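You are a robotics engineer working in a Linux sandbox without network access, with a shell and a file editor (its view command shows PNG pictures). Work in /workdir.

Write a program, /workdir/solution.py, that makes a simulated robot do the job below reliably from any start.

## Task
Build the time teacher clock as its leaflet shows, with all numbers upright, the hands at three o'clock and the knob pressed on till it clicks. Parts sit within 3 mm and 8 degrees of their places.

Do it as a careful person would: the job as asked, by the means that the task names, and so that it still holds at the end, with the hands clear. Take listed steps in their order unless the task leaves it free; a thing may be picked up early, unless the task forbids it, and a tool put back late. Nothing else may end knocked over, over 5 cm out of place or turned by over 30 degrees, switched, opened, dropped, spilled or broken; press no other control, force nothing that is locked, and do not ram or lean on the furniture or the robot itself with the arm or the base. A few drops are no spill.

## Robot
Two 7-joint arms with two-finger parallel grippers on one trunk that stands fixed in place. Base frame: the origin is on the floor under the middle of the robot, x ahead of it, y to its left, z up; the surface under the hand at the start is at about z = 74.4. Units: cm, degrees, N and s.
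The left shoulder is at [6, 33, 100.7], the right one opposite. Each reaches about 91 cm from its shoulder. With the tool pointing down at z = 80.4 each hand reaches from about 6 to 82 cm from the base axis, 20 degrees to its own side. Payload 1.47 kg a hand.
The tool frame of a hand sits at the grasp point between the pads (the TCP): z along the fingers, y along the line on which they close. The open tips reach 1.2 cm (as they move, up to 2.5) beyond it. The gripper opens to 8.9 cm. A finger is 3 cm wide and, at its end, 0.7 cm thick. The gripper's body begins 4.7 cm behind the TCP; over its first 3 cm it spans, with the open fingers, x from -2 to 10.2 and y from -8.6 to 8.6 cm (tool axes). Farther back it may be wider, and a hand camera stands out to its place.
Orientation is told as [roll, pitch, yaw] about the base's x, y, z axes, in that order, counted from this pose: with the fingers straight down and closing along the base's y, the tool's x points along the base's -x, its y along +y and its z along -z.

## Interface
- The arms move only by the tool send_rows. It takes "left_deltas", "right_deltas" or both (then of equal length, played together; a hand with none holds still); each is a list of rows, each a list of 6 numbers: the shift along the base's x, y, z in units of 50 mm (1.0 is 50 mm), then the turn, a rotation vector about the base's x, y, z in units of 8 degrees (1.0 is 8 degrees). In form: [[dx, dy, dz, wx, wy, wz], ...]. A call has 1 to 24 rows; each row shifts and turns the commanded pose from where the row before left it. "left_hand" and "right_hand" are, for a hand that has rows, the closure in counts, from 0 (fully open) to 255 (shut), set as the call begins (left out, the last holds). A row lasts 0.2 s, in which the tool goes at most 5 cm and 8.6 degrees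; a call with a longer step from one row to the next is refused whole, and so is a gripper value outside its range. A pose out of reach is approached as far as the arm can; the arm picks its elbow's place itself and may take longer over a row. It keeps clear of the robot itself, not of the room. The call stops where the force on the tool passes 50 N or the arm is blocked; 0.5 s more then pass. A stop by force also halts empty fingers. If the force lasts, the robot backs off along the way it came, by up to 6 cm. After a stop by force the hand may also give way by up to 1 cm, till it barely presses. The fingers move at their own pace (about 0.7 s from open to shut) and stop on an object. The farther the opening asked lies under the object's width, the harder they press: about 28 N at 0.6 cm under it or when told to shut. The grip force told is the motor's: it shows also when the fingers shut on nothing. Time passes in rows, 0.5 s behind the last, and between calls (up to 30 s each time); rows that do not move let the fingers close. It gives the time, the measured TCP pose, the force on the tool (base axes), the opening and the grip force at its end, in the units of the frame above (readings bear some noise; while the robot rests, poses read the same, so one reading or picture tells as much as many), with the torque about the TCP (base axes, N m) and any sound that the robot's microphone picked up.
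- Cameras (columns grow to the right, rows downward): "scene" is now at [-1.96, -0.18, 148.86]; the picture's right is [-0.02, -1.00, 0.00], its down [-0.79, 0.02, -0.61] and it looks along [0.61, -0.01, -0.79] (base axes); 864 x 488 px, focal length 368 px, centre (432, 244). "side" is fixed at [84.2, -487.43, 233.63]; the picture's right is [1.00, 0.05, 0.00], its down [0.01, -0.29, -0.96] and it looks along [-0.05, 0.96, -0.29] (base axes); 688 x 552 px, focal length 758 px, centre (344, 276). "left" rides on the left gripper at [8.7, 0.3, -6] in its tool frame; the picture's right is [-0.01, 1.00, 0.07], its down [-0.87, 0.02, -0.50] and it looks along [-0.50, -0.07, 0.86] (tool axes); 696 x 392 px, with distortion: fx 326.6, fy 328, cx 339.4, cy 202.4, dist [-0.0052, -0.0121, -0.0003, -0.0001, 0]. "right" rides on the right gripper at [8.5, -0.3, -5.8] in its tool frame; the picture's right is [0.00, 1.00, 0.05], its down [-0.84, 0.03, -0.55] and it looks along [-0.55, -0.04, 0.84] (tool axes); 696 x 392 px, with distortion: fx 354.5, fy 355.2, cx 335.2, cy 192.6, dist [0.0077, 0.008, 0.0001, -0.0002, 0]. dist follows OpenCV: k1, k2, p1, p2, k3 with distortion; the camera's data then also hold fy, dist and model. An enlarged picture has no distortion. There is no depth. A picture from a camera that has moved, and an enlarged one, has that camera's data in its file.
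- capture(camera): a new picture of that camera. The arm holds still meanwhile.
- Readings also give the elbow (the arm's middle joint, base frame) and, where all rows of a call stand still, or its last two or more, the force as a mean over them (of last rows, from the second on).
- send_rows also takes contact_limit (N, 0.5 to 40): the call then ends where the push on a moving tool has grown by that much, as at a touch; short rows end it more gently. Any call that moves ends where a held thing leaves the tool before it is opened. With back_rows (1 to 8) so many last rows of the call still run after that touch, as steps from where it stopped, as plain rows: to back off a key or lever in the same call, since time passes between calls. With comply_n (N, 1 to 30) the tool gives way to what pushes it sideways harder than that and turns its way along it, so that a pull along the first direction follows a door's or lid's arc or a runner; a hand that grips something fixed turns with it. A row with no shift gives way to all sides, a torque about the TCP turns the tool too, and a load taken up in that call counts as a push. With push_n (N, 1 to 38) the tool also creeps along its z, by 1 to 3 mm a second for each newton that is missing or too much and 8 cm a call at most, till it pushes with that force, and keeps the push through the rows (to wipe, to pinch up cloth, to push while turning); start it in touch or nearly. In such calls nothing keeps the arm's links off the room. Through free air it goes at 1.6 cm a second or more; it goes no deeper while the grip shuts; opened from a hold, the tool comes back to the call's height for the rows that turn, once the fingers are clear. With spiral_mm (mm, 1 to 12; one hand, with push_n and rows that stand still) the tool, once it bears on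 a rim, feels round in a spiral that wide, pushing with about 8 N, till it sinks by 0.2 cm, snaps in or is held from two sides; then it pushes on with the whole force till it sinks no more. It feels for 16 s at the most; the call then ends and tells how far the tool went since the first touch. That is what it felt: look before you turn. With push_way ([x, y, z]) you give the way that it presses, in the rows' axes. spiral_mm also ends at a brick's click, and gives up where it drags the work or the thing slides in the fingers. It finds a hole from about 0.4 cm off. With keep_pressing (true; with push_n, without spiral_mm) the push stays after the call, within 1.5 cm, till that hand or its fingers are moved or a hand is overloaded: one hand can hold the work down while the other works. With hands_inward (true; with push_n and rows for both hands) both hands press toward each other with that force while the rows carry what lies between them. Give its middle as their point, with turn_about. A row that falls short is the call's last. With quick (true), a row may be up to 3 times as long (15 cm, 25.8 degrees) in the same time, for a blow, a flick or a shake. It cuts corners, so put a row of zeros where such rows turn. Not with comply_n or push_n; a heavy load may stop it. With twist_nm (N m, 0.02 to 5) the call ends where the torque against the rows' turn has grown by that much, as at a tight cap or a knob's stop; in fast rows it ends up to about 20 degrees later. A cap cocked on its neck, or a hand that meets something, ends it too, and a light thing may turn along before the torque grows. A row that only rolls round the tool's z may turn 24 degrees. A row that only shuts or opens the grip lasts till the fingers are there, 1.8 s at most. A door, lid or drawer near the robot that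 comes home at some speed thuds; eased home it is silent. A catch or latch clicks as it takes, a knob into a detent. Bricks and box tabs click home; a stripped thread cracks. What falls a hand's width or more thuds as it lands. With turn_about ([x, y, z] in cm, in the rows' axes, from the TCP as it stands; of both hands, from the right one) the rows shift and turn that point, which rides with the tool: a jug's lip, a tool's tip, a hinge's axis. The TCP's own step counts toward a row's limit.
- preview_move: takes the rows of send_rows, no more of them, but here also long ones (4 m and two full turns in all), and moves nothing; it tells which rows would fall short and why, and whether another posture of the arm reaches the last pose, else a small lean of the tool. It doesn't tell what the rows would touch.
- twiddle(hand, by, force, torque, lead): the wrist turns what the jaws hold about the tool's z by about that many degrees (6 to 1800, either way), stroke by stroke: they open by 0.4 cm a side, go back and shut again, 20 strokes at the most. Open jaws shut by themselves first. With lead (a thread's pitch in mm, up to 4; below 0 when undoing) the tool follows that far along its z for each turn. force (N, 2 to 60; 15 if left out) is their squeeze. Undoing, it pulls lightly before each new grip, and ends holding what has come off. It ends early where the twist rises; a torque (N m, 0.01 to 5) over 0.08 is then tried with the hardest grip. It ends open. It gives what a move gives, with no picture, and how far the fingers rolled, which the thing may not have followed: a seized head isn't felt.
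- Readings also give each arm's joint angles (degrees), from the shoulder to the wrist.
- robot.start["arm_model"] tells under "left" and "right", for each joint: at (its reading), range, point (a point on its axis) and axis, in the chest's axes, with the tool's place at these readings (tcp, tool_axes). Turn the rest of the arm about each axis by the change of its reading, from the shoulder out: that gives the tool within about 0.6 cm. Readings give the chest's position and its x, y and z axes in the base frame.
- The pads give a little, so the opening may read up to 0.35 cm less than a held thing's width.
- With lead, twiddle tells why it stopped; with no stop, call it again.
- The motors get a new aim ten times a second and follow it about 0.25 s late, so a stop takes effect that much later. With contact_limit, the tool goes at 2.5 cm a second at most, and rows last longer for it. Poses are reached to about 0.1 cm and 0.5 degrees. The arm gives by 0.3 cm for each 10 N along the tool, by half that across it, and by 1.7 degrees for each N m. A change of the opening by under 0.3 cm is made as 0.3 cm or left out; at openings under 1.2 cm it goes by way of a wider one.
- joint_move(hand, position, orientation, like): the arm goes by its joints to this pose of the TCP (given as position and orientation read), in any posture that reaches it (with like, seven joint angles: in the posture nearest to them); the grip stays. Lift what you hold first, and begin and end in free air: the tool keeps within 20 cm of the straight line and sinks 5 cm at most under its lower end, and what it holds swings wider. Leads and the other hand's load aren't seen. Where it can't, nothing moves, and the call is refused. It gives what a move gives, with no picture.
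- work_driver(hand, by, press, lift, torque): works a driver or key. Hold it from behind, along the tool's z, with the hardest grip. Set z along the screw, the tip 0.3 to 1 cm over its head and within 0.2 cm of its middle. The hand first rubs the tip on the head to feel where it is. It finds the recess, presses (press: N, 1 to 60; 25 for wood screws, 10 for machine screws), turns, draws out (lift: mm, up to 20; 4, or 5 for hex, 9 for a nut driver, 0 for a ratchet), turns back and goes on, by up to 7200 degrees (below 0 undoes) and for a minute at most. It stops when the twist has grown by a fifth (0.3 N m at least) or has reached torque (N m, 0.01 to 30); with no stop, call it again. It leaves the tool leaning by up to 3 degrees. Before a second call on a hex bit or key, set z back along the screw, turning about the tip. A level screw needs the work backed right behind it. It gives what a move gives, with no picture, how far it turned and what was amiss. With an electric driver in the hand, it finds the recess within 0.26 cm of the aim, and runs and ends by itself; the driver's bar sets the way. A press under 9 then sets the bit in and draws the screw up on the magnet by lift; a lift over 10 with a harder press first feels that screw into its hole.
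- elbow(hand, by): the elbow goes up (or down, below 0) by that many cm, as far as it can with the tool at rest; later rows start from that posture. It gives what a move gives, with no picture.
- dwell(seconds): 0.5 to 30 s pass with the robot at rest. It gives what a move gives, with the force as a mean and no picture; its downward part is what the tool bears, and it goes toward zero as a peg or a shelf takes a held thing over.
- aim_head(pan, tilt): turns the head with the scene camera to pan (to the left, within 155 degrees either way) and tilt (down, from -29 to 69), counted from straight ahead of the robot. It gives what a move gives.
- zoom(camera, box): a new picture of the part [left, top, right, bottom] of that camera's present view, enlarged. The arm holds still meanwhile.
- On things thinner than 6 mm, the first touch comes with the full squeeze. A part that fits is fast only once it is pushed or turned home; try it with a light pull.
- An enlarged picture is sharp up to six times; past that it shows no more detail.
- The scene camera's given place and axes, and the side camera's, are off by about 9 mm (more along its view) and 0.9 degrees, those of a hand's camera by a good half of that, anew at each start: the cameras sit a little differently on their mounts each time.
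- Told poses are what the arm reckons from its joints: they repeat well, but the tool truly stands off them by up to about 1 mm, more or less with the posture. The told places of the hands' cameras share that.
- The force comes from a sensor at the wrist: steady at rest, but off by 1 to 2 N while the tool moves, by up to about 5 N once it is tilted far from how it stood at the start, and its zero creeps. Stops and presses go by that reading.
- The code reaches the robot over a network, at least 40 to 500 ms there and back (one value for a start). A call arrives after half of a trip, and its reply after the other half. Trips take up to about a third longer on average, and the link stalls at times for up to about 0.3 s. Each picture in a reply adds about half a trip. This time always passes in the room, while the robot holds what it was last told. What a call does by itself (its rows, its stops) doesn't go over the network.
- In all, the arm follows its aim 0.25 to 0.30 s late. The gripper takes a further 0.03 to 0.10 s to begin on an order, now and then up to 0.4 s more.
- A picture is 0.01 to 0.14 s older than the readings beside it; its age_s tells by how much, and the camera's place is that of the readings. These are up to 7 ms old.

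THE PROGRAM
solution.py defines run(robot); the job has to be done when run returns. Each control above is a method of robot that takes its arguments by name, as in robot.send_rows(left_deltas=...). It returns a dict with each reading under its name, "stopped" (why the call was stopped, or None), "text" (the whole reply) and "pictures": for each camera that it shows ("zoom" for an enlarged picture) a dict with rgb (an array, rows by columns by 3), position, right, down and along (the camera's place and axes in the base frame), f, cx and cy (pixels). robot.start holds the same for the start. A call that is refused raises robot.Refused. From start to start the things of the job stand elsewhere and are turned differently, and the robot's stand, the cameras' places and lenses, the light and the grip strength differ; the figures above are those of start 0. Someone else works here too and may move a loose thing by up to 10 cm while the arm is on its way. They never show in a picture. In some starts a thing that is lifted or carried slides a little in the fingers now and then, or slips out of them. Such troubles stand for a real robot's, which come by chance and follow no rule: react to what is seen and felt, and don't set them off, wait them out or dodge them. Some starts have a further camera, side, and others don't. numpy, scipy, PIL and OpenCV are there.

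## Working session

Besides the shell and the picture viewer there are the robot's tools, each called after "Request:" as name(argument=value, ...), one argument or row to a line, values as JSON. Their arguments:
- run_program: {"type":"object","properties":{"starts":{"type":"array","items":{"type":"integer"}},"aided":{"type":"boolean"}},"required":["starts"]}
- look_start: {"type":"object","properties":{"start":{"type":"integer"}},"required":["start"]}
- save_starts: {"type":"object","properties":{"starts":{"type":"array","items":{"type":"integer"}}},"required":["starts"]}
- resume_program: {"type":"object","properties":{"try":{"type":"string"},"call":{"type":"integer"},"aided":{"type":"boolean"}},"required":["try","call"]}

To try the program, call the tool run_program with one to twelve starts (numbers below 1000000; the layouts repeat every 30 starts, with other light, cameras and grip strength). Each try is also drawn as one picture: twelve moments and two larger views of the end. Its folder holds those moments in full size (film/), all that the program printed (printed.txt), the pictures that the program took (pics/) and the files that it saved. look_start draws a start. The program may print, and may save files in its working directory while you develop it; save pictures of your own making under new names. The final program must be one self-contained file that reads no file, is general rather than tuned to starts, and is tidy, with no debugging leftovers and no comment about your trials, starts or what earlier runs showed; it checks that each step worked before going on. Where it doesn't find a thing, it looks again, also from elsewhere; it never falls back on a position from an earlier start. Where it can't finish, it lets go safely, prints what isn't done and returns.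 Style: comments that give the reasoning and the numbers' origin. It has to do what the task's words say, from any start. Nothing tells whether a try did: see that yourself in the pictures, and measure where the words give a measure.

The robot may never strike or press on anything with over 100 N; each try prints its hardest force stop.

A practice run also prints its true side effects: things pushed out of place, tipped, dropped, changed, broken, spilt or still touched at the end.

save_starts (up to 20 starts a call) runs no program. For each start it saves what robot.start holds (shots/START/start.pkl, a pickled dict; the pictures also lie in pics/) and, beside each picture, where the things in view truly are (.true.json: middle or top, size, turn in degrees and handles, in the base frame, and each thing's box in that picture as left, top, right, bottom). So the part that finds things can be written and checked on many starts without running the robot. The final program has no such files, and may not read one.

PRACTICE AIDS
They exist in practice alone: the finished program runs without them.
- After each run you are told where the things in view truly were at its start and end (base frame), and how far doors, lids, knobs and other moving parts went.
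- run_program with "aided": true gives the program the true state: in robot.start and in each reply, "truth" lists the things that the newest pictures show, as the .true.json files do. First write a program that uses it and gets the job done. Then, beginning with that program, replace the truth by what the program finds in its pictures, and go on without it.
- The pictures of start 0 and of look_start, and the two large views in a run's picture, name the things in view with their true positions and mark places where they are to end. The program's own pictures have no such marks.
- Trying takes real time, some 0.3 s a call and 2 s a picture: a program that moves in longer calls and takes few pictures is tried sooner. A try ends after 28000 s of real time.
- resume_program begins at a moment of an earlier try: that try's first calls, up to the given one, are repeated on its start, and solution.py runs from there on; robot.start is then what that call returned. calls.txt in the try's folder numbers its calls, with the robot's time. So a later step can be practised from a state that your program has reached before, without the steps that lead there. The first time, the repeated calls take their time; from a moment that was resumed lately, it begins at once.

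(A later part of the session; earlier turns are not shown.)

```bash
cd /workdir && cat src/50_robot.py src/60_plan.py src/90_main.py
```

```text
# --------------------------------------------------------------------------
# The robot
# --------------------------------------------------------------------------

class Link:
    """Makes the robot's calls; keeps its newest readings and the sounds that it has heard."""

    def __init__(self, robot):
        self.robot, self.readings, self.sounds = robot, dict(robot.start), ""

    def call(self, control, **arguments):
        try:
            reply = getattr(self.robot, control)(**arguments)
        except self.robot.Refused as refusal:
            raise Trouble(f"{control} was refused: {refusal}") from None
        self.readings.update(reply)
        self.sounds += str(reply.get("heard", ""))
        return reply

    def zoom(self, camera, corners):
        reply = self.call("zoom", camera=camera, box=[int(c) for c in corners])
        return View.of(reply["pictures"]["zoom"])


class Head:
    """The scene camera, with the corrections that have been found for its place and colour."""

    def __init__(self, link):
        self.link, self.mount, self.gains = link, np.eye(4), np.ones(3, np.float32)

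    def glance(self):
        view = View.of(self.link.call("capture", camera="scene")["pictures"]["scene"])
        return View(view.rgb * self.gains, view.focal, view.centre, view.camera @ self.mount)

    def study(self, wide, points):
        """The part of a glance that holds these points, enlarged till numerals can be read."""
        times, tile = 5, wide.size // 5
        pixels = wide.project(points)
        low = np.clip(pixels.min(0), 0, wide.size - tile).astype(int)
        high = np.clip(pixels.max(0), low + tile, wide.size).astype(int)
        rgb = cv2.resize(wide.rgb[low[1]:high[1], low[0]:high[0]], None, fx=times, fy=times)
        large = View(rgb.copy(), wide.focal * times, (wide.centre - low + 0.5) * times - 0.5,
                     wide.camera)
        counts = np.ceil((high - low - tile) / (tile - 2)).astype(int) + 1
        for corner in itertools.product(*map(np.linspace, low, high - tile, counts)):
            piece = self.link.zoom("scene", [*corner, *(corner + tile)])
            scale = large.focal / piece.focal
            warp = np.c_[scale * np.eye(2), large.centre - scale * piece.centre]
            layers = np.dstack([piece.rgb * self.gains, np.ones(piece.size[::-1], np.float32)])
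            layers = cv2.warpAffine(layers, warp, large.size)
            covered = layers[..., 3] > 0.999
            # Each piece has its own exposure.
            colours = layers[covered, :3]
            large.rgb[covered] = colours * rgb[covered].mean() / colours.mean()
        return large


def tool_pose(position, facing, lean=0):
    """Fingers down and the camera toward `facing`. A lean swings them that way and lifts it."""
    return pose(position, (0, 0, facing)) @ pose(turn=(0, -lean, 0)) @ pose(turn=(180, 0, 0))


def facing_of(tool):
    return bearing(tool[:, 1]) + 90


def lean_of(tool):
    return np.degrees(np.arctan2(tool[2, 0], -tool[2, 2]))


FULL_GAP, PAD_WIDTH = 8.9, 3.0
# From the arm model: the links, and the wrist's place behind and beside the TCP.
UPPER_ARM, FOREARM, WRIST_BEHIND, WRIST_BESIDE = 29.77, 35.12, 24.7, 7.6
UPPER_KINK, LOWER_KINK = 10.2, 12.8     # between each link's own axis and the line of its ends


def tip_length(gap):
    """How far the fingertips reach beyond the TCP, as felt on the table top."""
    return np.interp(gap, (0, 2.3, 3.3, 4.4, 6.1, 8.9), (2.46, 2.52, 2.49, 2.39, 2.1, 1.25))


def finger_points(gap):
    """Points on both pads and on the narrower bars behind them, in the tool's frame."""
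    pad = itertools.product(np.linspace(-1.5, 1.5, 9), (0, 0.7), (0, -1, -2.5))
    bar = itertools.product(np.linspace(-0.75, 0.75, 5), [1.35], (-1, -2.5, -4))
    finger = np.array([*pad, *bar]) + (0, gap / 2, tip_length(gap))
    return np.vstack([finger, finger * (1, -1, 1)])


# Balls (x, y, z, radius) that hold the knuckles, the gripper's body and its camera.
GRIPPER = np.array([(0, 5, -5, 2.6), (0, -5, -5, 2.6), (0, 0, -8, 4), (0, 0, -12, 6),
                    (0, 0, -18, 5.5), (0, 0, -25, 5.5), (9.4, 0, -7.3, 2.8)])


class Arm:
    """One arm with its jaws and its camera."""

    def __init__(self, link, side):
        self.link, self.side = link, side
        self.model = {key: np.array(value) for key, value in link.readings["arm_model"][side].items()}
        self.chest = np.array(link.readings["chest position"])
        self.shoulder = self.chest + self.model["point"][0]
        self.handedness = np.sign(self.model["axis"][0, 2])
        self.mount, self.gains = np.eye(4), np.ones(3, np.float32)
        self.rise = 0.0         # by how much this arm reckons all heights too high
        self.aim = self.tool    # the commanded pose, from which the next row goes on
        view = View.of(link.readings["pictures"][side])
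        self.camera, self.picture_size = inverse(self.tool) @ view.camera, view.size
        # High and in front of its shoulder it hides nothing, and its elbow stays over the robot.
        inward = -np.sign(self.shoulder[1])
        self.rest = tool_pose(self.shoulder + (30, 2 * inward, 21), 140 * inward)
        self.parked = self.pushed = False

    def reading(self, name):
        return self.link.readings[f"{self.side}_{name}"]

    @property
    def tool(self):
        T = pose(self.reading("position"))
        T[:3, :3] = Rotation.from_euler("xyz", self.reading("orientation"), degrees=True).as_matrix()
        return raised(T, -self.rise) @ pose(turn=(0, 180, 0))

    @property
    def gap(self):
        return self.reading("finger_gap")

    def look(self):
        self.link.call("dwell", seconds=0.5)    # a picture is older than the pose told with it
        view = self.link.zoom(self.side, (0, 0, *self.picture_size))    # whole, but undistorted
        camera = raised(view.camera, -self.rise) @ self.mount
        return View(view.rgb * self.gains, view.focal, view.centre, camera)

    def links(self, tool):
        """The wrist and the raised elbow for a pose of the tool."""
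        flange = apply(tool, (0, 0, -WRIST_BEHIND))
        out, along = flange - self.shoulder, tool[:3, 2]
        wrist = flange - WRIST_BESIDE * unit(out - out @ along * along)
        span, toward = norm(wrist - self.shoulder), unit(wrist - self.shoulder)
        ahead = np.clip((span ** 2 + UPPER_ARM ** 2 - FOREARM ** 2) / (2 * span), -UPPER_ARM, UPPER_ARM)
        upward = unit((0, 0, 1) - toward[2] * toward)
        return wrist, self.shoulder + ahead * toward + np.sqrt(UPPER_ARM ** 2 - ahead ** 2) * upward

    def roll(self, tool):
        """The last joint's angle, near enough: 0 with the camera away from the shoulder."""
        return wrap(facing_of(tool) - bearing(self.links(tool)[0] - self.shoulder))

    def strain(self, tool):
        """0 for an easy pose, more near the arm's limits and infinite beyond them."""
        wrist, elbow = self.links(tool)
        span = norm(wrist - self.shoulder)
        spare, roll = UPPER_ARM + FOREARM - span, abs(self.roll(tool))
        # A straight wrist cannot bend sideways without rolling over.
        across, forearm = heading(bearing(wrist - self.shoulder) + 90), unit(wrist - elbow)
        bend = bearing(np.array([forearm, np.cross(across, forearm)]) @ tool[:3, 2]) - LOWER_KINK
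        sideways = np.degrees(np.arcsin(abs(across @ tool[:3, 2])))
        if spare < 0.7 or span < 19 or roll > 163 or sideways > 12 + 2 * max(bend, 0):
            return np.inf
        return (max(0, 2.5 - spare) / 3 + max(0, 28 - span) / 8 + max(0, roll - 150) / 20
                + max(0, 15 - bend) / 30)

    def chain(self, joints):
        """The tool's pose at these joint angles, and a point and the axis of each joint."""
        model, T, lines = self.model, pose(self.chest), []
        for point, axis, turn in zip(model["point"], model["axis"], joints - model["at"]):
            lines.append((apply(T, point), T[:3, :3] @ axis))
            T = T @ pose(point, turn * axis) @ pose(-point)
        end = pose(model["tcp"])
        end[:3, :3] = model["tool_axes"].T
        return T @ end, *np.array(lines).transpose(1, 0, 2)

    def posture(self, tool):
        """The joint angles for a pose, with the elbow upright and so well away from the wall."""
        wrist, elbow = self.links(tool)
        out = unit((wrist - self.shoulder) * (1, 1, 0))
        upper, lower, fingers = (bearing((v[2], v @ out)) for v in
                                 (elbow - self.shoulder, wrist - elbow, -tool[:3, 2]))
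        upper, lower = upper - UPPER_KINK, lower + LOWER_KINK
        joints = np.array([self.handedness * bearing(out), upper, 0, lower - upper, 0,
                           fingers + 180 - lower, -self.handedness * self.roll(tool)])
        ease = np.array([1, 1, 0.03, 1, 1, 1, 1])      # the third joint swings the elbow
        for _ in range(40):
            at, points, axes = self.chain(joints)
            error = change(at, tool)
            if norm(error) < 0.02:
                break
            slopes = np.c_[np.radians(np.cross(axes, at[:3, 3] - points)), axes].T
            step = ease * (slopes.T @ np.linalg.solve(slopes * ease @ slopes.T + 1e-4 * np.eye(6), error))
            joints = np.clip(joints + step / max(1, norm(step) / 15), *(self.model["range"] + (3, -3)).T)
        return joints

    def jump(self, tool):
        """Goes by the joints. Long ways are made so, since rows let the elbow wander."""
        angles = Rotation.from_matrix((tool @ pose(turn=(0, 180, 0)))[:3, :3]).as_euler("xyz", True)
        reply = self.link.call("joint_move", hand=self.side, orientation=angles.tolist(),
                               position=raised(tool, self.rise)[:3, 3].tolist(),
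                               like=self.posture(tool).tolist())
        self.aim = self.tool
        if reply["stopped"]:
            raise Trouble(f"the {self.side} arm was {reply['stopped']}")

    def send(self, marks, **options):
        """One call, with a row to each of these poses."""
        rows = np.array([change(a, b) for a, b in zip([self.aim] + marks, marks)]) / (5, 5, 5, 8, 8, 8)
        reply = self.link.call("send_rows", **{f"{self.side}_deltas": rows.tolist()}, **options)
        self.aim = self.tool if reply["stopped"] or "push_n" in options else marks[-1]
        return reply

    def approach(self, goal, step=4.0, **options):
        """Goes straight toward a pose by at most `step` cm a row. Returns the last reply."""
        marks = between(self.aim, goal, step)
        for first in range(0, len(marks), 24):
            reply = self.send(marks[first:first + 24], **options)
            if reply["stopped"]:
                break
        return reply

    def move(self, goal, step=4.0, **options):
        """Like approach, for a way that has to be free."""
        stopped = self.approach(goal, step, **options)["stopped"]
        off = change(self.tool, goal)
        if stopped or norm(off[:3]) > 0.5 or norm(off[3:]) > 2.5:
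            self.aim = self.tool
            raise Trouble(f"the {self.side} arm did not arrive ({stopped or 'out of its reach'})")

    def press(self, force, offsets, **options):
        """Pushes straight down with this force while the tool goes through these offsets."""
        marks = [pose(offset) @ self.aim for offset in offsets]
        self.send(marks, push_n=float(np.clip(force, 1, 38)), push_way=[0, 0, -1], **options)
        self.pushed = True

    def lift_to(self, z):
        """Goes straight up."""
        if self.pushed:     # the commanded pose lies deeper than the tool, till that comes free
            self.approach(raised(self.aim, max(4.0, z - self.aim[2, 3])), 2.5)
            self.aim, self.pushed = self.tool, False
        if z - self.aim[2, 3] > 0.3:
            self.move(raised(self.aim, z - self.aim[2, 3]), 2.5)

    def grips(self):
        return self.gap > 0.3 and self.reading("finger_force") > 5

    def jaws(self, gap):
        closure = int(round(255 * np.clip(1 - gap / FULL_GAP, 0, 1)))
        self.send([self.aim], **{f"{self.side}_hand": closure})


# --------------------------------------------------------------------------
# Planning: which arm holds a part how, and by which way it goes
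# --------------------------------------------------------------------------

CARRY_HEIGHT = FACE_THICKNESS + PIN_HEIGHT + 1.2    # of a part over the table: clear of the pin
PICK_PLAY, RELEASE_PLAY = 1.0, 0.6                  # how much wider than a part the jaws open
# Fingers that point down reach 72 cm from the shoulder; leaning out by 45 degrees, 87 cm.
# Leaning back by more than 15 degrees would bring the camera down among the parts.
LEANS, WIDE_LEANS = (0, 8, -8, 15, -15, 22, 30, 37, 45), (-15, 0, 15, 30, 45, 54)


@dataclass
class Hold:
    arm: Arm
    part: Part
    width: float
    grip: np.ndarray        # the tool's pose in the part's frame
    cost: float
    exact: bool = True      # if not, the part may turn as the jaws close on it

    def firm(self):
        """Whether the jaws press on something of the part's width; the pads give a little."""
        spare = self.arm.gap - self.width
        return self.arm.grips() and (-0.4 < spare < 0.25 or not self.exact)


@dataclass
class Move:
    """A part goes in this hold to a seat, in the face's frame, or to a spot on the table."""
    cost: float
    hold: Hold
    seat: np.ndarray = None
    spot: np.ndarray = None

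    def __lt__(self, other):
        return self.cost < other.cost


def pinching(point, facing, lean, width):
    """The tool's pose with the lowest edge of its pads at a point's height, on both sides of it.

    A leaning pad bears with its low corner. That corner moves in, right to the point at 45
    degrees, so that the patch of contact stays centred.
    """
    turned, edge = tool_pose((0, 0, 0), facing, lean), -np.sign(lean) * PAD_WIDTH / 2
    corner = point + heading(facing) * edge * (1 - abs(lean) / 45)
    return pose(corner - apply(turned, (edge, 0, tip_length(width)))) @ turned


def holds_of(part, arms, pinches):
    """All ways to pinch the upright part. The tool can only lean about its closing line."""
    # The fingertips stay just over the face, or the table, when the part is home.
    foot = {"block": POCKET_DEPTH + 0.3, "hand": 0.2, "knob": 0.55}[part.kind]
    holds = []
    for pinch, side, lean in itertools.product(pinches, (90, -90), LEANS):
        grip = pinching(np.r_[pinch.centre, foot], pinch.angle + side, lean, pinch.width)
        cost = pinch.cost + (lean / 25 if lean > 0 else -lean / 12)
        holds += [Hold(arm, part, pinch.width, grip, cost + 0.1 * arm.parked) for arm in arms]
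    return holds


def rough_holds(part, T, arms):
    """Ways to get hold of a part in any pose, along any level line.

    The best have contacts that face each other, on a narrow width, deep between the pads.
    """
    holds = []
    for facing in range(0, 360, 10):
        corners = apply(spin(-facing) @ T, part.solids[0].corners)
        width, line = np.ptp(corners[:, 1]), corners[:, 1]
        contacts = corners[line < line.min() + 0.15], corners[line > line.max() - 0.15]
        first = np.maximum(contacts[0].min(0), contacts[1].min(0))
        last = np.minimum(contacts[0].max(0), contacts[1].max(0))
        skew = norm(np.maximum(first - last, 0)[[0, 2]]) / width
        for lean, aside, deep in itertools.product(WIDE_LEANS, (0, -0.8, 0.8), (0.9, 0.4)):
            point = apply(spin(facing), (first + last) / 2 + (aside, 0, -deep))
            point[2] = max(point[2], corners[:, 2].min() + 0.25)
            if aside == 0 or abs(lean) < 20:
                grip = inverse(T) @ pinching(point, facing, lean, width)
                cost = 4 * min(skew, 0.5) + 0.7 * width + abs(aside) - 2 * deep + abs(lean) / 60
                holds += [Hold(arm, part, width, grip, cost, exact=False) for arm in arms]
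    return holds


class Table:
    """What is known to lie where."""

    def __init__(self, room, face):
        self.room, self.face = room, face
        self.loose, self.fitted = {}, {}    # poses in the base frame, and in the face's frame
        # After a failure the costs are shaken, so that the same hold is not tried again and again.
        self.shake, self.dice = 0.0, np.random.default_rng(0)

    def places(self):
        return {**self.loose, **{part: self.face @ seat for part, seat in self.fitted.items()}}

    def forget(self, part):
        self.loose.pop(part, None)
        self.fitted.pop(part, None)

    def unclaimed(self, part):
        """A test for points over the table that no other known part takes up."""
        taken = [apply(T, solid.corners.mean(0)) for other, T in self.places().items()
                 if other is not part for solid in other.solids]

        def test(points):
            free = [norm(points[:, :2] - middle[:2], axis=1) > 1.6 for middle in taken]
            return np.all(free + [self.room.margin(points) > 0], axis=0)

        return test

    def above(self, hold, T):
        """The tool's pose when it carries the part right over the pose T."""
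        lowest = apply(T, hold.part.corners)[:, 2].min()
        return raised(T @ hold.grip, max(1.0, self.room.z + CARRY_HEIGHT - lowest))

    def room_to_spare(self, arm, tool, load=np.empty((0, 3))):
        """How far the arm and its load stay from the wall and the leaflet."""
        wrist, elbow = arm.links(tool)
        bare = np.vstack([box((-1.5, -3.3, 0), (1.5, 3.3, 2.5)), load])
        hand = apply(tool, np.vstack([GRIPPER[:, :3], bare]))
        points = np.vstack([np.linspace(wrist, elbow, 4), hand])
        radii = np.r_[[6] * 4, GRIPPER[:, 3], np.zeros(len(bare))]
        # The wall is only known by the table's edge, so it gets 2 cm more.
        room = np.minimum(distance(self.room.wall, points) - 2, distance(self.room.leaflet, points))
        return (room - radii).min()

    def crowding(self, points, part):
        """0 where the fingers about a part have ample room; infinite where they have none."""
        bodies = [(self.face, PIN), (self.face, DIAL)]
        for other, T in self.places().items():
            if norm(T[:2, 3] - points[0, :2]) < 14:
                bodies += [(T, solid) for solid in other.solids if solid is not part.solids[0]]
        play = np.array([distance(solid.planes, apply(inverse(T), points)).min()
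                         for T, solid in bodies])
        return np.inf if play.min() < 0.08 else 3 * np.maximum(0, 0.45 - play).sum()

    def effort(self, hold, T, opening):
        """How awkward it is to have a part at T in this hold; infinite if it cannot be done."""
        tool, above = T @ hold.grip, self.above(hold, T)
        strain = max(hold.arm.strain(tool), hold.arm.strain(above))
        if strain == np.inf:
            return np.inf
        spare = min(self.room_to_spare(hold.arm, tool), self.room_to_spare(hold.arm, above))
        if spare < max(0, 0.5 - self.shake):
            return np.inf
        fingers = apply(tool, finger_points(hold.width + opening))
        return strain + max(0, 2.5 - spare) / 2 + self.crowding(fingers, hold.part)

    def usable(self, holds, T, opening):
        """The holds that work for a part at T as (cost, hold), the best first."""
        rated = [(hold.cost + self.effort(hold, T, opening) + self.shake * self.dice.random(), hold)
                 for hold in holds]
        return sorted([entry for entry in rated if entry[0] < np.inf], key=lambda entry: entry[0])

    def route(self, arm, joints, goal, load):
        """Poses by which joint moves lead from these joint angles to the goal, or None.

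        The joints turn evenly, so the tool swings in an arc. Where that comes near the room, or
        takes a load past the table's edge, the hand first draws back toward the robot. Where the
        arc sags or soars, it is split in the middle.
        """
        ends = (arm.chain(joints)[0], goal)
        least = min(2.2, *(self.room_to_spare(arm, T, load) for T in ends)) - 0.3
        hanging = np.vstack([finger_points(4), load])
        draws = [[(0, [])], [(0, [])]]
        for options, T in zip(draws, ends):
            ways = (bearing(arm.shoulder * (1, 0.75, 1) - T[:3, 3]), 180 - 15 * np.sign(T[1, 3]))
            for (rank, way), by in itertools.product(enumerate(ways), (8, 16, 24)):
                drawn = pose(by * heading(way)) @ T
                if arm.strain(drawn) < np.inf and self.room_to_spare(arm, drawn, load) > least:
                    options.append((by + rank, [drawn]))
        for out, back in sorted(itertools.product(*draws), key=lambda two: two[0][0] + two[1][0]):
            path, ahead, first = [], out[1] + back[1] + [goal], joints
            while len(path + ahead) < 9:
                last = arm.posture(ahead[0])
                swing = np.array([arm.chain(q)[0] for q in np.linspace(first, last, 21)])
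                lows = np.array([apply(T, hanging)[:, 2].min() for T in swing])
                floor = min(lows[0], lows[-1], self.room.z + CARRY_HEIGHT + 1)
                if lows.min() < floor - 0.3 or lows.max() > max(lows[0], lows[-1]) + 3:
                    ahead.insert(0, raised(swing[10], (lows[0] + lows[-1]) / 2 + 0.7 - lows[10]))
                    continue
                inside = self.room.margin(swing[:, :3, 3])
                if (min(self.room_to_spare(arm, T, load) for T in swing) < least
                        or len(load) and inside.min() < min(2, inside[0] - 1)):
                    break
                path, first = path + [ahead.pop(0)], last
                if not ahead:
                    return path
        return None

    def free_spots(self, part, arm):
        """Places with room for the part and the fingers, as (cost, place), the handiest first."""
        spots = level_grid((52, 0, self.room.z), 48, 3).reshape(-1, 3)
        room = np.minimum(self.room.margin(spots),
                          norm(spots[:, :2] - self.face[:2, 3], axis=1) - FACE_RADIUS)
        for other, T in self.loose.items():
            if other is not part:
                corners = apply(T, other.corners)[:, :2]
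                room = np.minimum(room, norm(spots[:, None, :2] - corners, axis=2).min(1))
        room -= max(part.radius + 1.5, 4.5)
        span = norm(spots[:, :2] - arm.shoulder[:2], axis=1)
        costs = (norm(spots - self.loose[part][:3, 3], axis=1) / 60 + np.maximum(2 - room, 0) / 5
                 + np.maximum(abs(span - 52) - 16, 0) / 4)
        return [(costs[i], spots[i]) for i in np.argsort(costs) if room[i] > 0]

    def plan(self, part, arms):
        """The next move toward a loose part's home: right there if one hold serves both ends."""
        holds, source = holds_of(part, arms, part.pinches), self.loose[part]
        picks = self.usable(holds, source, PICK_PLAY) if tilt_of(source) < 1 else []
        if not picks:
            return self.rescue(part, arms)
        seats = [part.home @ spin(turn) for turn in (range(0, 360, 90) if part is KNOB else [0])]
        best = min(Move(cost + self.effort(hold, self.face @ seat, RELEASE_PLAY), hold, seat=seat)
                   for cost, hold in picks[:80] for seat in seats)
        if best.cost < np.inf:
            return best
        return self.stopover(part, picks, self.usable(holds, self.face @ part.home, RELEASE_PLAY))

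    def stopover(self, part, picks, finishes):
        """A move to a pose on the table from which another hold can take the part home."""
        if not finishes:
            raise Trouble(f"the {part.name}'s place is out of reach")
        best = Move(np.inf, None)
        for detour, spot in self.free_spots(part, finishes[0][1].arm):
            if picks[0][0] + finishes[0][0] + detour > best.cost - 0.3:
                break
            for turn in range(-180, 180, 30):
                T = pose(spot, (0, 0, yaw_of(self.loose[part]) + turn))
                onward = min(cost + self.effort(hold, T, PICK_PLAY) for cost, hold in finishes[:6])
                for cost, hold in picks[:8] if onward < best.cost else ():
                    cost += onward + detour + abs(turn) / 900 + self.effort(hold, T, RELEASE_PLAY)
                    best = min(best, Move(cost, hold, spot=T))
        if best.hold is None:
            raise Trouble(f"there is no place to change the grip on the {part.name}")
        return best

    def rescue(self, part, arms):
        """A move that brings a fallen, far or hemmed-in part into the open, or else a neighbour.

        The hand changes its lean on the way, which turns the part up by as much as 69 degrees.
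        Let go like that, a part that lay on its side tips onto its foot, and one that stood on
        its head onto its side.
        """
        def apart(other):
            return norm(self.loose[other][:3, 3] - self.loose[part][:3, 3])

        for moved in sorted((p for p in self.loose if apart(p) < p.radius + 6), key=apart):
            source, choices = self.loose[moved], []
            for cost, hold in self.usable(rough_holds(moved, source, arms), source, PICK_PLAY):
                tilt, lean = min((tilt_of(tool_pose((0, 0, 0), 0, lean) @ inverse(hold.grip)), lean)
                                 for lean in WIDE_LEANS)
                choices.append((cost + tilt / 8, hold, lean))
            for cost, hold, lean in sorted(choices, key=lambda choice: choice[0])[:12]:
                best = min(self.landings(hold, lean), default=Move(np.inf, None))
                if best.cost < np.inf:
                    return best
        raise Trouble(f"the fingers cannot get at the {part.name}")

    def landings(self, hold, lean):
        """Moves that end with this lean, and with the part or a fingertip on the table."""
        hanging = np.vstack([finger_points(hold.width), apply(inverse(hold.grip), hold.part.corners)])
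        for (detour, spot), roll in itertools.product(self.free_spots(hold.part, hold.arm)[:40],
                                                      (0, -45, 45, -90, 90, -135, 135)):
            tool = tool_pose((0, 0, 0), bearing(spot - hold.arm.shoulder) + roll, lean)
            T = tool @ inverse(hold.grip)
            T = pose(spot - (*apply(T, hold.part.middle)[:2], apply(tool, hanging)[:, 2].min())) @ T
            yield Move(detour + abs(roll) / 200 + self.effort(hold, T, PICK_PLAY), hold, spot=T)


def run(robot):
    builder = Builder(robot)
    try:
        builder.build()
        print("The clock is built: all parts are seen in their places and the knob has clicked.")
    except Trouble as trouble:
        fitted = builder.table.fitted if builder.table else {}
        left = [part.name for part in PARTS if part not in fitted]
        print(f"Not finished: {trouble}. Not in place: {', '.join(left) or 'nothing'}. "
              f"The knob has {'' if builder.clicked() else 'not '}clicked.")
        try:
            builder.clear_away()
        except Trouble as hindrance:
            print(f"The arms are not clear: {hindrance}.")
```

```bash
cd /workdir && cat src/30_vision.py; cat dev/debug_tail.py; cat dev/lib.py | head -80; cat dev/show.py
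```

```text
# --------------------------------------------------------------------------
# Seeing the parts
# --------------------------------------------------------------------------

class View:
    """A picture without distortion, and the pose of the camera that took it."""

    def __init__(self, rgb, focal, centre, camera):
        self.rgb, self.focal, self.centre, self.camera = rgb, focal, centre, camera

    @classmethod
    def of(cls, picture):
        camera = pose(picture["position"])
        axes = np.c_[picture["right"], picture["down"], picture["along"]]
        camera[:3, :3] = Rotation.from_matrix(axes).as_matrix()
        centre = np.array([picture["cx"], picture["cy"]]) - 0.5     # as a pixel's index
        return cls(picture["rgb"], picture["f"], centre, camera)

    @property
    def eye(self):
        return self.camera[:3, 3]

    @property
    def size(self):
        return np.array(self.rgb.shape[1::-1])

    def seen_from(self, camera):
        return View(self.rgb, self.focal, self.centre, camera)

    def project(self, points):
        local = (points - self.eye) @ self.camera[:3, :3]
        return self.focal * local[..., :2] / np.maximum(local[..., 2:], 0.5) + self.centre

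    def on_level(self, pixels, z):
        """Where the sight lines through these pixels meet the level plane at z."""
        flat = (np.asarray(pixels) - self.centre) / self.focal
        rays = flat @ self.camera[:3, :2].T + self.camera[:3, 2]
        return self.eye + rays * (z - self.eye[2]) / np.minimum(rays[..., 2:], -0.05)

    def shows(self, points, margin=0):
        pixels = self.project(points)
        return ((pixels >= margin) & (pixels <= self.size - 1 - margin)).all(-1)

    def pixels_per_cm(self, point):
        return self.focal / max((point - self.eye) @ self.camera[:3, 2], 1.0)

    def around(self, point, radius, detail):
        """The part of the view about a point, with at most `detail` pixels per cm."""
        scale = self.pixels_per_cm(point)
        reach = 1.3 * radius * scale        # things stretch toward a wide lens's rim
        low = np.clip(self.project(point) - reach, 0, self.size - 40).astype(int)
        high = np.clip(self.project(point) + reach, low + 40, self.size).astype(int)
        shrink = min(1.0, detail / scale)
        rgb = cv2.resize(self.rgb[low[1]:high[1], low[0]:high[0]].astype(np.float32), None,
                         fx=shrink, fy=shrink, interpolation=cv2.INTER_AREA)
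        return View(rgb, self.focal * shrink, (self.centre - low + 0.5) * shrink - 0.5, self.camera)

    def fill(self, loops, convex=False):
        """The share of each pixel that these loops of points cover."""
        mask = np.zeros(4 * self.size[::-1], np.uint8)
        shapes = [np.round(self.project(loop) * 4 + 1.5).astype(np.int32) for loop in loops]
        for group in [[cv2.convexHull(shape)] for shape in shapes] if convex else [shapes]:
            cv2.fillPoly(mask, group, 255)
        return cv2.resize(mask, self.size, interpolation=cv2.INTER_AREA) / np.float32(255)


def sample(image, pixels):
    return cv2.remap(image, np.asarray(pixels, np.float32), None, cv2.INTER_LINEAR,
                     borderMode=cv2.BORDER_REPLICATE)


def blur(image, sigma):
    return cv2.GaussianBlur(np.asarray(image, np.float32), (0, 0), sigma)


def level_grid(centre, half, step):
    """Points of a level square; rows go along y and columns along x."""
    steps = np.arange(-round(half / step), round(half / step) + 1) * step
    x, y = np.meshgrid(steps, steps)
    return np.dstack([x, y, 0 * x]) + centre


def peaks(scores, least, apart, most):
    """Row and column of the highest separate peaks."""
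    scores, found = scores.copy(), []
    while len(found) < most and scores.max() > least:
        row, column = np.unravel_index(scores.argmax(), scores.shape)
        found.append((row, column))
        cv2.circle(scores, (int(column), int(row)), apart, least, -1)
    return found


def tint(rgb):
    """Colour without brightness, so shade does not count; the 10 calms the darks' grain."""
    lifted = np.asarray(rgb, np.float32) + 10
    return lifted / lifted.sum(-1, keepdims=True) - np.float32(1 / 3)


def likeness(rgb, paint):
    """About 1 for this paint, 0 for grey, and less for other hues."""
    colour, wanted = tint(rgb), tint(paint)
    share = colour @ wanted / (wanted @ wanted)
    astray = norm(colour - share[..., None] * wanted, axis=-1) / norm(wanted)
    return np.maximum(np.minimum(share, 1.1) - astray, -0.1).astype(np.float32)


def correlation(a, b):
    if len(a) < 20:
        return 0.0
    a, b = a - a.mean(), b - b.mean()
    return float(a @ b / (norm(a) * norm(b) + 1e-9))


def paint_in(view, part, middle):
    """The part's paint as this camera shows it in this light."""
    patch = level_grid(middle + (0, 0, 0.5), 0.9, 0.1)
    colours = sample(view.rgb, view.project(patch)).reshape(-1, 3)
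    alike = likeness(colours, part.paint)
    seen = np.median(colours[alike >= np.median(alike)], axis=0)
    return seen if likeness(seen, part.paint) > 0.2 else part.paint


class Edges:
    """The edges near a part in one view, to be compared with the part's model."""

    def __init__(self, view, part, middle, reach):
        self.view = view.around(middle, part.radius + 1 + reach, 70)
        self.part, self.scale = part, self.view.pixels_per_cm(middle)
        self.smooth, paint = blur(self.view.rgb, 0.7), paint_in(self.view, part, middle)
        # The outline is an edge in tint; a numeral's is one in brightness. The ink is black on
        # yellow and white on the rest, and a bore is darker than what is around it.
        dark_marks = part.kind == "hand" or tuple(part.paint) == YELLOW
        self.unmarked = self.smooth.mean(2) / (paint.mean() if dark_marks else -90.0)
        self.layers = np.dstack([likeness(self.smooth, paint), self.unmarked]).astype(np.float32)

    def beads(self, T):
        """Points on the model's edges that this view should show, and the layer of each."""
        view, part = self.view, self.part
        edges = [solid.silhouette(apply(inverse(T), view.eye)) for solid in part.solids]
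        if len(edges) == 2:             # where hub and blade overlap there is no outline
            for i, other in enumerate(part.solids[::-1]):
                cover = blur(view.fill([apply(T, other.corners)], True), 1)
                edges[i] = edges[i][sample(cover, view.project(apply(T, edges[i][:, :1])))[:, 0] < 0.1]
        marks = part.mark_edges if part.marks_show(T, view.eye) else part.mark_edges[:0]
        point, tangent, outward = np.vstack(edges + [marks]).transpose(1, 0, 2)
        return point, tangent, outward, np.repeat([0, 1], [len(point) - len(marks), len(marks)])

    def offsets(self, T, span):
        """How many pixels each bead lies from the clearest edge within `span` across it."""
        view, (point, tangent, outward, layer) = self.view, self.beads(T)
        pixel, each = view.project(apply(T, point)), np.arange(len(point))
        across = unit(view.project(apply(T, point + 0.01 * tangent)) - pixel)[:, ::-1] * (1, -1)
        out = view.project(apply(T, point + 0.01 * outward)) - pixel
        across *= np.sign((across * out).sum(1, keepdims=True))
        steps = np.arange(-round(3 * span) - 3, round(3 * span) + 4) / 3
        lines, steps = pixel[:, None] + steps[:, None] * across[:, None], steps[3:-3]
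        values, colours = sample(self.layers, lines)[each, :, layer], sample(self.smooth, lines)
        drop = values[:, :-6] - values[:, 6:]
        best = (drop * (1 - 0.4 * (steps / span) ** 2)).argmax(1)
        clear = np.clip(drop[each, best] / 0.08 - 0.3, 0, 1) * view.shows(apply(T, point), 2)
        # Blur carries a bright ground's tint into dark paint; the plain colours change in place.
        near = np.exp(-((steps - steps[best, None]) / 3) ** 2)
        best = (norm(colours[:, :-6] - colours[:, 6:], axis=2) * near).argmax(1)
        return point, across, steps[best], clear, layer

    def pull(self, placed, x, reach):
        """Rows of how a bead moves with x, its offset, its weight and the span, all in cm."""
        span = max(2.5, max(0.06, reach) * self.scale)
        point, across, off, clear, _ = self.offsets(placed(x), span)
        pixels = [self.view.project(apply(placed(x + 0.001 * e), point)) for e in np.eye(7, 6)]
        slopes = ((pixels[:6] - pixels[6]) * across).sum(2).T / 0.001
        return np.c_[slopes, off, clear * self.scale, np.full(len(off), span)] / self.scale

    def agreement(self, T):
        """How well the outline agrees with the picture, and the marks, if they face this way."""
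        view, part, near = self.view, self.part, max(1.5, 0.05 * self.scale)
        _, _, off, clear, layer = self.offsets(T, 2.5 * near)
        outline = float(np.mean((clear * (abs(off) <= near))[layer == 0]))
        if not part.marks_show(T, view.eye):
            return outline, None
        end = at_height(0.9 * part.solids[0].top, part.marks[0][0, 2])
        inside = view.fill([apply(T, end)]) > 0.99
        ink = blur(view.fill([apply(T, loop) for loop in part.marks]), 1.1)
        return outline, max(0.0, correlation(ink[inside], -self.unmarked[inside]))


@dataclass
class Sighting:
    pose: np.ndarray
    score: float        # 0 to 1: how well outline and numeral agree with the picture

    def __lt__(self, other):
        return self.score < other.score


SURE = 0.6              # a wrong part or turn scores under 0.5, the right one about 0.9
# How far a fit may stray, as standard deviations of its shift and its turn.
LYING, TUMBLED = (3, 3, 0.01, 0.01, 0.01, 40), (3, 3, 0.5, 15, 15, 40)


def match(views, part, guess, slack=LYING, reach=0.5, facing=0):
    """Pulls the part's model onto its edges in the pictures, from up to `reach` cm off.

    `slack` counts along and about level axes whose x has the bearing `facing`.
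    """
    middle = apply(guess, part.middle)
    pictures = [Edges(view, part, middle, reach) for view in views if view.shows(middle)]
    if not pictures:
        return Sighting(guess, 0.0)
    frame = pose(middle, (0, 0, facing))
    start = inverse(frame) @ guess

    def placed(x):
        return frame @ pose(x[:3], x[3:]) @ start

    x, slack = np.zeros(6), np.array(slack, float)
    for narrowing in (1, 0.7, 0.5, 0.3, 0.2, 0.1, 0.05):
        rows = np.vstack([edges.pull(placed, x, reach * narrowing) for edges in pictures])
        slopes, (off, clear, span), step = rows[:, :6], rows[:, 6:].T, np.zeros(6)
        for tolerance in (span, span / 2, span / 3, span / 4):
            # Neighbouring beads err together, so each counts as good to 1 mm only.
            weight = clear / (1 + ((off - slopes @ step) / tolerance) ** 2) / 0.1 ** 2
            step = np.linalg.solve(slopes.T * weight @ slopes + np.diag(slack ** -2),
                                   slopes.T @ (weight * off) - x / slack ** 2)
        x += step
    outlines, marks = zip(*[edges.agreement(placed(x)) for edges in pictures])
    score, marks = np.mean(outlines), [mark for mark in marks if mark is not None]
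    if part.kind == "block":    # without its numeral, a block is at best half known
        score = score ** 0.5 * max(marks) ** 2 if marks else score / 2
    elif part is KNOB and marks:    # only the bore tells the knob's ends apart
        score += (max(marks) - 0.6) / 2
    return Sighting(placed(x), score)


def patches(views, part, centre, radius, heights, allowed):
    """The middles of patches of the part's paint that are 2 to 3 cm wide, the clearest first."""
    grids = np.array([level_grid(centre + (0, 0, height), radius, 0.2) for height in heights])
    spots = np.zeros(grids.shape[:3])
    for (level, grid), view in itertools.product(enumerate(grids), views):
        alike = likeness(blur(sample(view.rgb, view.project(grid)), 0.8), part.paint)
        spots[level] += (blur(alike, 3.5) - blur(alike, 12)) * view.shows(grid) / len(views)
    spots[spots > 0] *= allowed(grids[spots > 0])
    return [grids[spots[:, row, column].argmax(), row, column]
            for row, column in peaks(spots.max(0), 0.06, 10, 9)]


def turns_at(view, part, middle, rest):
    """The likeliest poses of a part that rests on one of its faces within 1.5 cm of a point."""
    small = view.around(middle, part.radius + 2, 9)
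    alike = likeness(small.rgb, paint_in(view, part, middle))
    rim = max(2, min(round(1.5 * small.pixels_per_cm(middle)), small.size.min() // 4))
    alike = cv2.copyMakeBorder(alike, rim, rim, rim, rim, cv2.BORDER_REPLICATE)
    scores, poses = [], []
    for angle in range(0, 360, 9):
        T = pose(middle, (0, 0, angle)) @ rest @ pose(-part.middle)
        model = small.fill([apply(T, solid.corners) for solid in part.solids], True)
        if part.marks_show(T, view.eye):
            model -= small.fill([apply(T, loop) for loop in part.marks])
        model -= blur(model, 4)         # only edges count, not what lies far around
        fit = cv2.matchTemplate(alike, model / (norm(model) + 1e-6), cv2.TM_CCORR)
        shift = np.array(np.unravel_index(fit.argmax(), fit.shape))[::-1] - rim
        scores.append(fit.max())
        poses.append(pose(small.on_level(small.project(middle) + shift, middle[2]) - middle) @ T)
    scores = np.array(scores)
    crest = (scores >= np.roll(scores, 1)) & (scores >= np.roll(scores, -1))
    return [poses[i] for i in np.argsort(-scores) if crest[i]][:4]


def find(view, part, centre, radius, allowed):
    """The best sighting of the part standing upright on the level of `centre`."""
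    best = Sighting(pose(centre), 0.0)
    for middle in patches([view], part, centre, radius, [part.middle[2]], allowed):
        for guess in turns_at(view, part, middle, np.eye(4)):
            best = max(best, match([view], part, guess))
        if best.score > 0.8:
            break
    return right_way_round(view, part, best)


def right_way_round(view, part, seen):
    """An 8 looks almost the same upside down, so a block is tried both ways."""
    if part.kind != "block" or seen.score < 0.4:
        return seen
    return max(match([view], part, seen.pose @ spin(turn), reach=0.2) for turn in (0, 180))


def any_way_up(views, part, middle):
    """The best sighting of a part that may lie on any face, or lean on something."""
    best = max(match(views, part, guess, TUMBLED)
               for rest in part.rests for guess in turns_at(views[0], part, middle, rest))
    # Outlines repeat around a part and from its other end, where the marks do not.
    twins = [pose(part.middle, (0, flip, 0)) @ pose(-part.middle, (0, 0, turn))
             for flip in (0, 180) for turn in range(0, 360, 15 if part.kind == "block" else 360)]
    return max(match(views, part, best.pose @ twin, TUMBLED) for twin in twins)




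import pickle, time, traceback
np.set_printoptions(suppress=True, linewidth=220)
_KEPT = []
_N = [0]
def trace(*a):
    with open("trace.txt", "a") as f: print(*a, file=f)
def keep(tag, part, view, T, **more):
    _KEPT.append(dict(tag=tag, part=PARTS.index(part) if part else -1, call=_N[0], camera=view.camera, pose=T, **more))
_call = Link.call
def _logged(self, control, **a):
    _N[0] += 1
    try:
        r = _call(self, control, **a)
    except Trouble as e:
        trace("      #", _N[0], control, e); raise
    side = a.get("hand") or ("left" if "left_deltas" in a else "right" if "right_deltas" in a else None)
    if side and control != "preview_move":
        opts = {k: v for k, v in a.items() if "deltas" not in k and k not in ("position", "orientation", "like", "hand")}
        extra = [l for l in r["text"].split("\n") if not l.startswith(("left", "right", "time_s", "chest", "head"))]
        trace("      #", _N[0], control[:4], side[0], len(a.get(side + "_deltas", [])), opts, "t", r["time_s"], r[side + "_position"], r[side + "_orientation"],
              "q", np.round(r[side + "_joint angles"]).astype(int), "el", np.round(r[side + "_elbow"]).astype(int), "F", r[side + "_force"], "gap", r[side + "_finger_gap"], r[side + "_finger_force"], extra or "")
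    else:
        trace("      #", _N[0], control, a.get("camera", ""))
    return r
Link.call = _logged
_init = Builder.__init__
_B = []
def _i(self, robot):
    _init(self, robot); _B.append(self)
Builder.__init__ = _i
_run = run
def run(robot):
    t0 = time.process_time()
    try:
        _run(robot)
    except Exception:
        traceback.print_exc(); trace(traceback.format_exc())
    pickle.dump((_KEPT, {a.side: (a.mount, a.gains) for a in _B[0].arms}, (_B[0].head.mount, _B[0].head.gains), _B[0].table and (_B[0].table.room.__dict__, _B[0].table.face)), open("kept.pkl", "wb"))
    print("cpu", round(time.process_time() - t0), "calls", _N[0])
import glob,pickle,json,sys,time
sys.path.insert(0,'/workdir/dev')
from mont import mont
def trace(*a):
    if VERB[0]: print(*a)
VERB=[0]
def keep(*a,**k): pass
for f in sorted(glob.glob('/workdir/src/[1-8]*.py')): exec(compile(open(f).read(),f,'exec'))
np.set_printoptions(suppress=True,linewidth=200,precision=3)
TN=[f'number {n} block' for n in 'one two three four five six seven eight nine ten eleven twelve'.split()]+['short clock hand','long clock hand','centre knob']
BYN=dict(zip(TN,PARTS))
def true_pose(t):
    T=pose(t['centre'][:2]+[t['foot_top_z'][0]],(0,0,t['yaw']))
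    if 'hand' in t['name']: T=T@pose((0,1.2-t['size'][1]/2,0))
    if 'face' in t['name']: T=raised(T,2)
    return T
def truth(s):
    d={}
    for f in glob.glob(f'/workdir/shots/{s}/pics/*.true.json'):
        for t in json.load(open(f))['things']: d[t['name']]=t
    return d
def load(fn):
    j=json.load(open(fn[:-3]+'json'));j['rgb']=cv2.imread(fn)[...,::-1].copy();return View.of(j)
def draw(v,part,T,size=260):
    w=v.around(apply(T,part.middle),part.radius+.5,1000);k=size/max(w.size)
    im=cv2.resize(w.rgb,None,fx=k,fy=k,interpolation=cv2.INTER_LINEAR)[...,::-1].clip(0,255).astype(np.uint8).copy()
    E=np.vstack([s.silhouette(apply(inverse(T),v.eye)) for s in part.solids]+[part.mark_edges])
    for u in (w.project(apply(T,E[:,0]))+.5)*k-.5: cv2.circle(im,tuple(np.round(u).astype(int).tolist()),0,(0,255,0))
    return im
def kept(run):
    d=glob.glob(f'/workdir/runs/{run}')[0];K,M,H,T=pickle.load(open(d+'/kept.pkl','rb'))
    side={int(l.split()[1]):l.split()[3] for l in open(d+'/trace.txt') if l.startswith('      #') and l.split()[2]=='zoom'}
    for k in K:
        fn=dict(zip(sorted(side),sorted(glob.glob(d+'/pics/*_zoom.png'),key=lambda f:int(os.path.basename(f).split('_')[0])))).get(k['call'],'');k['file']=fn
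        if not os.path.exists(fn): k['view']=None;continue
        v=load(fn);v.camera=k['camera'];k['side']=side[k['call']];v.rgb=v.rgb*M.get(k['side'],H)[1];k['view']=v;k['part']=PARTS[k['part']]
    return [k for k in K if k['view'] is not None]
import os
from lib import *
K=kept(sys.argv[1]);tags=sys.argv[2].split(',')
mont([draw(k['view'],k['part'],k['pose'],int(sys.argv[4]) if len(sys.argv)>4 else 260) for k in K if k['tag'] in tags],int(sys.argv[3]),'/workdir/pics/a.png')
```

```bash
cd /workdir && ls runs | tail -15; sed -n '/^#2[6-9][0-9]/,/^#45/p' runs/018_start11/trace.txt | head -120
```

```text
016_start6
017_start0
017_start15
017_start2
017_start8
018_start1
018_start10
018_start11
018_start12
018_start13
018_start3
018_start4
018_start5
018_start7
018_start9
```

```bash
cd /workdir && awk '/# 268 /{p=1} /# 315 /{p=0} p' runs/018_start11/trace.txt | cut -c1-190; echo ......; awk '/# 409 /{p=1} /# 445 /{p=0} p' runs/018_start11/trace.txt | grep -v '^      #' | cut -c1-190
```

```text
      # 268 join l 0 {} t 399.7 [71.6, -9.02, 85.37] [-0.1, 37.2, 171.5] q [ 37  50  -4  74 -32  25  53] el [ 27  18 115] F [-0.7, 0.3, -1.3] gap 2.88 27.5 
      # 269 dwell 
      # 270 zoom left
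      # 271 join l 0 {} t 403.4 [68.24, 8.52, 86.49] [-1.8, 12.5, 132.5] q [ 21  36   0  87   6  45 -31] el [ 26  25 121] F [-0.4, -0.4, -0.8] gap 2.88 27.4 
      # 272 join l 0 {} t 405.0 [64.14, 12.23, 86.98] [6.9, 19.6, 111.2] q [ 14  30   0  95  26  52 -72] el [ 25  28 123] F [-0.1, -0.3, -0.6] gap 2.88 27.4 
      # 273 join l 0 {} t 406.6 [61.18, 14.18, 85.41] [-0.1, 36.9, 87.6] q [   5   28    3  104   45   54 -114] el [ 24  31 124] F [-0.3, -0.2, -0.7] gap 2.88 27.6 
      # 274 send l 2 {'contact_limit': 5} t 409.4 [61.15, 14.2, 79.99] [0.0, 36.9, 87.2] q [   4   34    4  104   48   50 -119] el [ 27  31 122] F [-0.4, -0.1, -0.8] gap 2.88 27.2 
      # 275 send l 18 {'contact_limit': 3} t 412.6 [61.2, 14.21, 79.01] [0.0, 36.9, 87.2] q [   4   35    5  104   48   49 -120] el [ 27  31 122] F [0.0, -0.3, -0.6] gap 2.88 27.0 ["stopped 
      # 276 send l 1 {'left_hand': 155} t 413.6 [61.19, 14.2, 79.01] [0.0, 36.9, 87.2] q [   4   35    5  104   48   49 -120] el [ 27  31 122] F [-0.2, -0.2, -0.7] gap 3.48 0.0 
      # 277 send l 3 {} t 415.6 [61.18, 14.22, 85.31] [0.0, 36.9, 87.2] q [   4   28    4  104   45   54 -114] el [ 25  31 124] F [-0.4, -0.4, -0.8] gap 3.48 0.0 
TROUBLE the face is not where it was
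      # 278 join l 0 {} t 417.5 [35.93, 30.99, 121.78] [-0.4, 0.1, 40.0] q [   4  -26    0  100    0  106 -136] el [ -2  34 129] F [-0.6, -0.1, -0.6] gap 3.48 0.0 
      # 279 capture scene
      # 280 zoom scene
  face 55 [ 0.01 -0.01  0.02 -0.04]
  confirm number 1 block 0.83 [-0.06 -0.06 -0.71]
  confirm number 2 block 0.78 [-0.06 -0.01 -1.34]
  confirm number 3 block 0.81 [-0.07  0.1  -0.05]
  confirm number 4 block 0.81 [-0.03  0.06  0.68]
  confirm number 5 block 0.82 [-0.02  0.09 -0.14]
  confirm number 6 block 0.82 [-0.04  0.07  0.1 ]
  confirm number 7 block 0.85 [-0.04  0.04  1.37]
  confirm number 8 block 0.71 [-0.04  0.06 -0.76]
  confirm number 9 block 0.77 [ 0.02 -0.07 -0.88]
  confirm number 10 block 0.91 [-0.05  0.07  0.15]
  confirm number 11 block 0.77 [ 0.01 -0.05 -0.75]
      # 281 capture scene
      # 282 zoom scene
      # 283 zoom scene
      # 284 zoom scene
      # 285 zoom scene
      # 286 zoom scene
      # 287 zoom scene
      # 288 zoom scene
      # 289 zoom scene
      # 290 zoom scene
 survey number 12 block [61.3 13.9 74.9] 177 0.93
 survey short hand [55.9 23.4 74.9] 118 0.84
 survey long hand [ 70.4 -26.6  74.9] 61 0.9
 survey centre knob [63.2 17.8 74.9] 79 0.91
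number 12 block
  plan left lean 37 cost 2.25  
      # 291 join l 0 {} t 424.3 [61.31, 14.11, 85.42] [0.0, 37.1, 87.0] q [   6   29    2  103   46   55 -115] el [ 24  31 124] F [-0.3, -0.1, -0.8] gap 3.48 0.1 
      # 292 send l 1 {'left_hand': 143} t 425.3 [61.3, 14.11, 85.41] [0.0, 37.1, 87.0] q [   6   29    2  103   46   55 -115] el [ 24  31 124] F [-0.2, -0.2, -0.8] gap 3.88 0.0 
      # 293 dwell 
      # 294 zoom left
  look 0.91 [-0.09  0.05  0.23]
      # 295 send l 1 {} t 427.4 [61.15, 14.12, 82.49] [0.0, 37.1, 87.0] q [   5   31    3  104   47   52 -117] el [ 26  31 123] F [-0.4, -0.4, -0.7] gap 3.88 0.0 
      # 296 send l 1 {'contact_limit': 5} t 429.4 [61.14, 14.08, 78.95] [0.0, 37.1, 87.0] q [   5   35    4  103   49   50 -120] el [ 27  31 122] F [-0.2, -0.3, -0.6] gap 3.88 0.0 
      # 297 send l 1 {'left_hand': 195} t 431.1 [61.15, 14.08, 78.97] [0.0, 37.1, 87.0] q [   5   35    4  103   49   49 -120] el [ 27  31 122] F [-0.2, -0.3, -0.6] gap 2.88 27.4 
  grip 2.88 2.9 27.4
      # 298 send l 3 {} t 433.1 [61.19, 13.97, 85.26] [0.0, 37.1, 87.0] q [   5   29    3  103   45   55 -115] el [ 25  31 124] F [-0.3, -0.1, -0.6] gap 2.88 27.1 
      # 299 join l 0 {} t 434.9 [64.2, 11.9, 86.75] [7.0, 19.4, 110.7] q [ 14  31  -1  94  26  53 -72] el [ 25  28 123] F [0.0, -0.3, -0.8] gap 2.88 27.0 
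      # 300 join l 0 {} t 436.6 [68.26, 8.32, 86.31] [-1.9, 12.7, 132.6] q [ 21  36   0  87   6  44 -30] el [ 26  25 121] F [-0.8, -0.1, -0.7] gap 2.88 28.0 
      # 301 join l 0 {} t 439.1 [71.7, -8.94, 85.33] [0.2, 37.1, 171.1] q [ 36  50  -3  74 -32  25  52] el [ 27  18 115] F [-0.3, -0.1, -0.9] gap 2.88 27.1 
      # 302 dwell 
      # 303 zoom left
      # 304 join l 0 {} t 442.8 [68.35, 8.48, 86.31] [-1.9, 12.2, 132.7] q [ 20  36   0  87   5  45 -30] el [ 26  25 121] F [-0.3, 0.2, -0.3] gap 2.88 27.1 
      # 305 join l 0 {} t 444.4 [64.19, 12.19, 86.83] [6.8, 19.4, 111.2] q [ 14  30   0  95  25  52 -71] el [ 25  28 123] F [-0.4, -0.5, -0.8] gap 2.88 27.4 
      # 306 join l 0 {} t 446.1 [61.17, 14.06, 85.36] [0.1, 37.0, 87.2] q [   5   28    3  103   45   55 -114] el [ 24  31 124] F [-0.4, -0.6, -0.6] gap 2.88 27.1 
      # 307 send l 2 {'contact_limit': 5} t 448.9 [61.2, 14.08, 79.92] [0.2, 37.0, 87.3] q [   4   34    4  103   48   50 -119] el [ 27  31 122] F [-0.3, -0.4, -0.7] gap 2.88 27.0 
      # 308 send l 18 {'contact_limit': 3} t 452.0 [61.23, 14.08, 78.99] [0.1, 37.0, 87.3] q [   4   36    4  103   48   49 -120] el [ 27  31 122] F [0.0, -0.2, -0.3] gap 2.88 27.3 ["stopped
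      # 309 send l 1 {'left_hand': 155} t 453.0 [61.23, 14.08, 78.99] [0.1, 37.0, 87.3] q [   4   36    4  103   48   49 -120] el [ 27  31 122] F [-0.2, -0.1, -0.6] gap 3.48 0.0 
      # 310 send l 3 {} t 454.4 [61.17, 14.05, 85.3] [-0.1, 36.9, 87.3] q [   4   28    4  104   45   54 -114] el [ 24  31 124] F [-0.3, -0.3, -0.9] gap 3.48 0.1 
TROUBLE the face is not where it was
      # 311 join l 0 {} t 456.2 [36.0, 31.03, 121.79] [-0.2, 0.0, 40.0] q [   4  -26    0  100    0  106 -136] el [ -2  34 129] F [-0.4, -0.1, -0.3] gap 3.48 0.1 
      # 312 capture scene
      # 313 zoom scene
  face 55 [-0.01 -0.    0.01 -0.  ]
  confirm number 1 block 0.83 [-0.07 -0.05 -0.62]
  confirm number 2 block 0.79 [-0.05 -0.01 -1.16]
  confirm number 3 block 0.83 [-0.06  0.1  -0.02]
  confirm number 4 block 0.79 [-0.02  0.06  0.25]
  confirm number 5 block 0.82 [-0.02  0.09 -0.1 ]
  confirm number 6 block 0.81 [-0.04  0.07  0.03]
  confirm number 7 block 0.85 [-0.04  0.04  1.26]
  confirm number 8 block 0.72 [-0.03  0.05 -0.54]
  confirm number 9 block 0.77 [ 0.02 -0.06 -0.87]
  confirm number 10 block 0.91 [-0.05  0.07  0.34]
  confirm number 11 block 0.78 [ 0.01 -0.05 -0.49]
      # 314 capture scene
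......
TROUBLE the face is not where it was
  face 55 [ 0.   -0.01  0.01 -0.  ]
  confirm number 1 block 0.83 [-0.07 -0.06 -1.17]
  confirm number 2 block 0.79 [-0.06  0.   -1.52]
  confirm number 3 block 0.84 [-0.06  0.1   0.1 ]
  confirm number 4 block 0.78 [-0.03  0.06  0.29]
  confirm number 5 block 0.83 [-0.02  0.09 -0.09]
  confirm number 6 block 0.8 [-0.04  0.07 -0.01]
  confirm number 7 block 0.84 [-0.04  0.04  1.53]
  confirm number 8 block 0.73 [-0.03  0.05 -1.69]
  confirm number 9 block 0.76 [ 0.02 -0.07 -0.99]
  confirm number 10 block 0.91 [-0.05  0.06  0.32]
  confirm number 11 block 0.76 [ 0.01 -0.05 -0.53]
 survey number 12 block [61.3 14.  74.9] 178 0.92
 survey short hand [55.9 23.4 74.9] 118 0.82
 survey long hand [ 70.4 -26.6  74.9] 61 0.9
 survey centre knob [63.2 17.8 74.9] 80 0.89
number 12 block
  plan left lean 37 cost 2.63  
  look 0.98 [-0.1   0.02  0.34]
  grip 3.4 3.39 26.9
  face 20 [-0.01  0.04 -0.02  0.06]
  jaws 0.87 [-0.19  0.02 -0.09 -0.    4.37 -0.01]
  sunk [-0.02  0.1   0.46 -0.09  0.47 -0.08] -0.8
  rubbed [-0.01  0.04 -0.04 -0.14  0.36 -0.11] [-3.0, 1.7, 3.5]
  face 18 [-0.   -0.01 -0.01  0.04]
  confirm number 12 block 0.67 [ 0.03 -0.03 -0.24]
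short hand
  plan right lean 15 cost 1.4  
```

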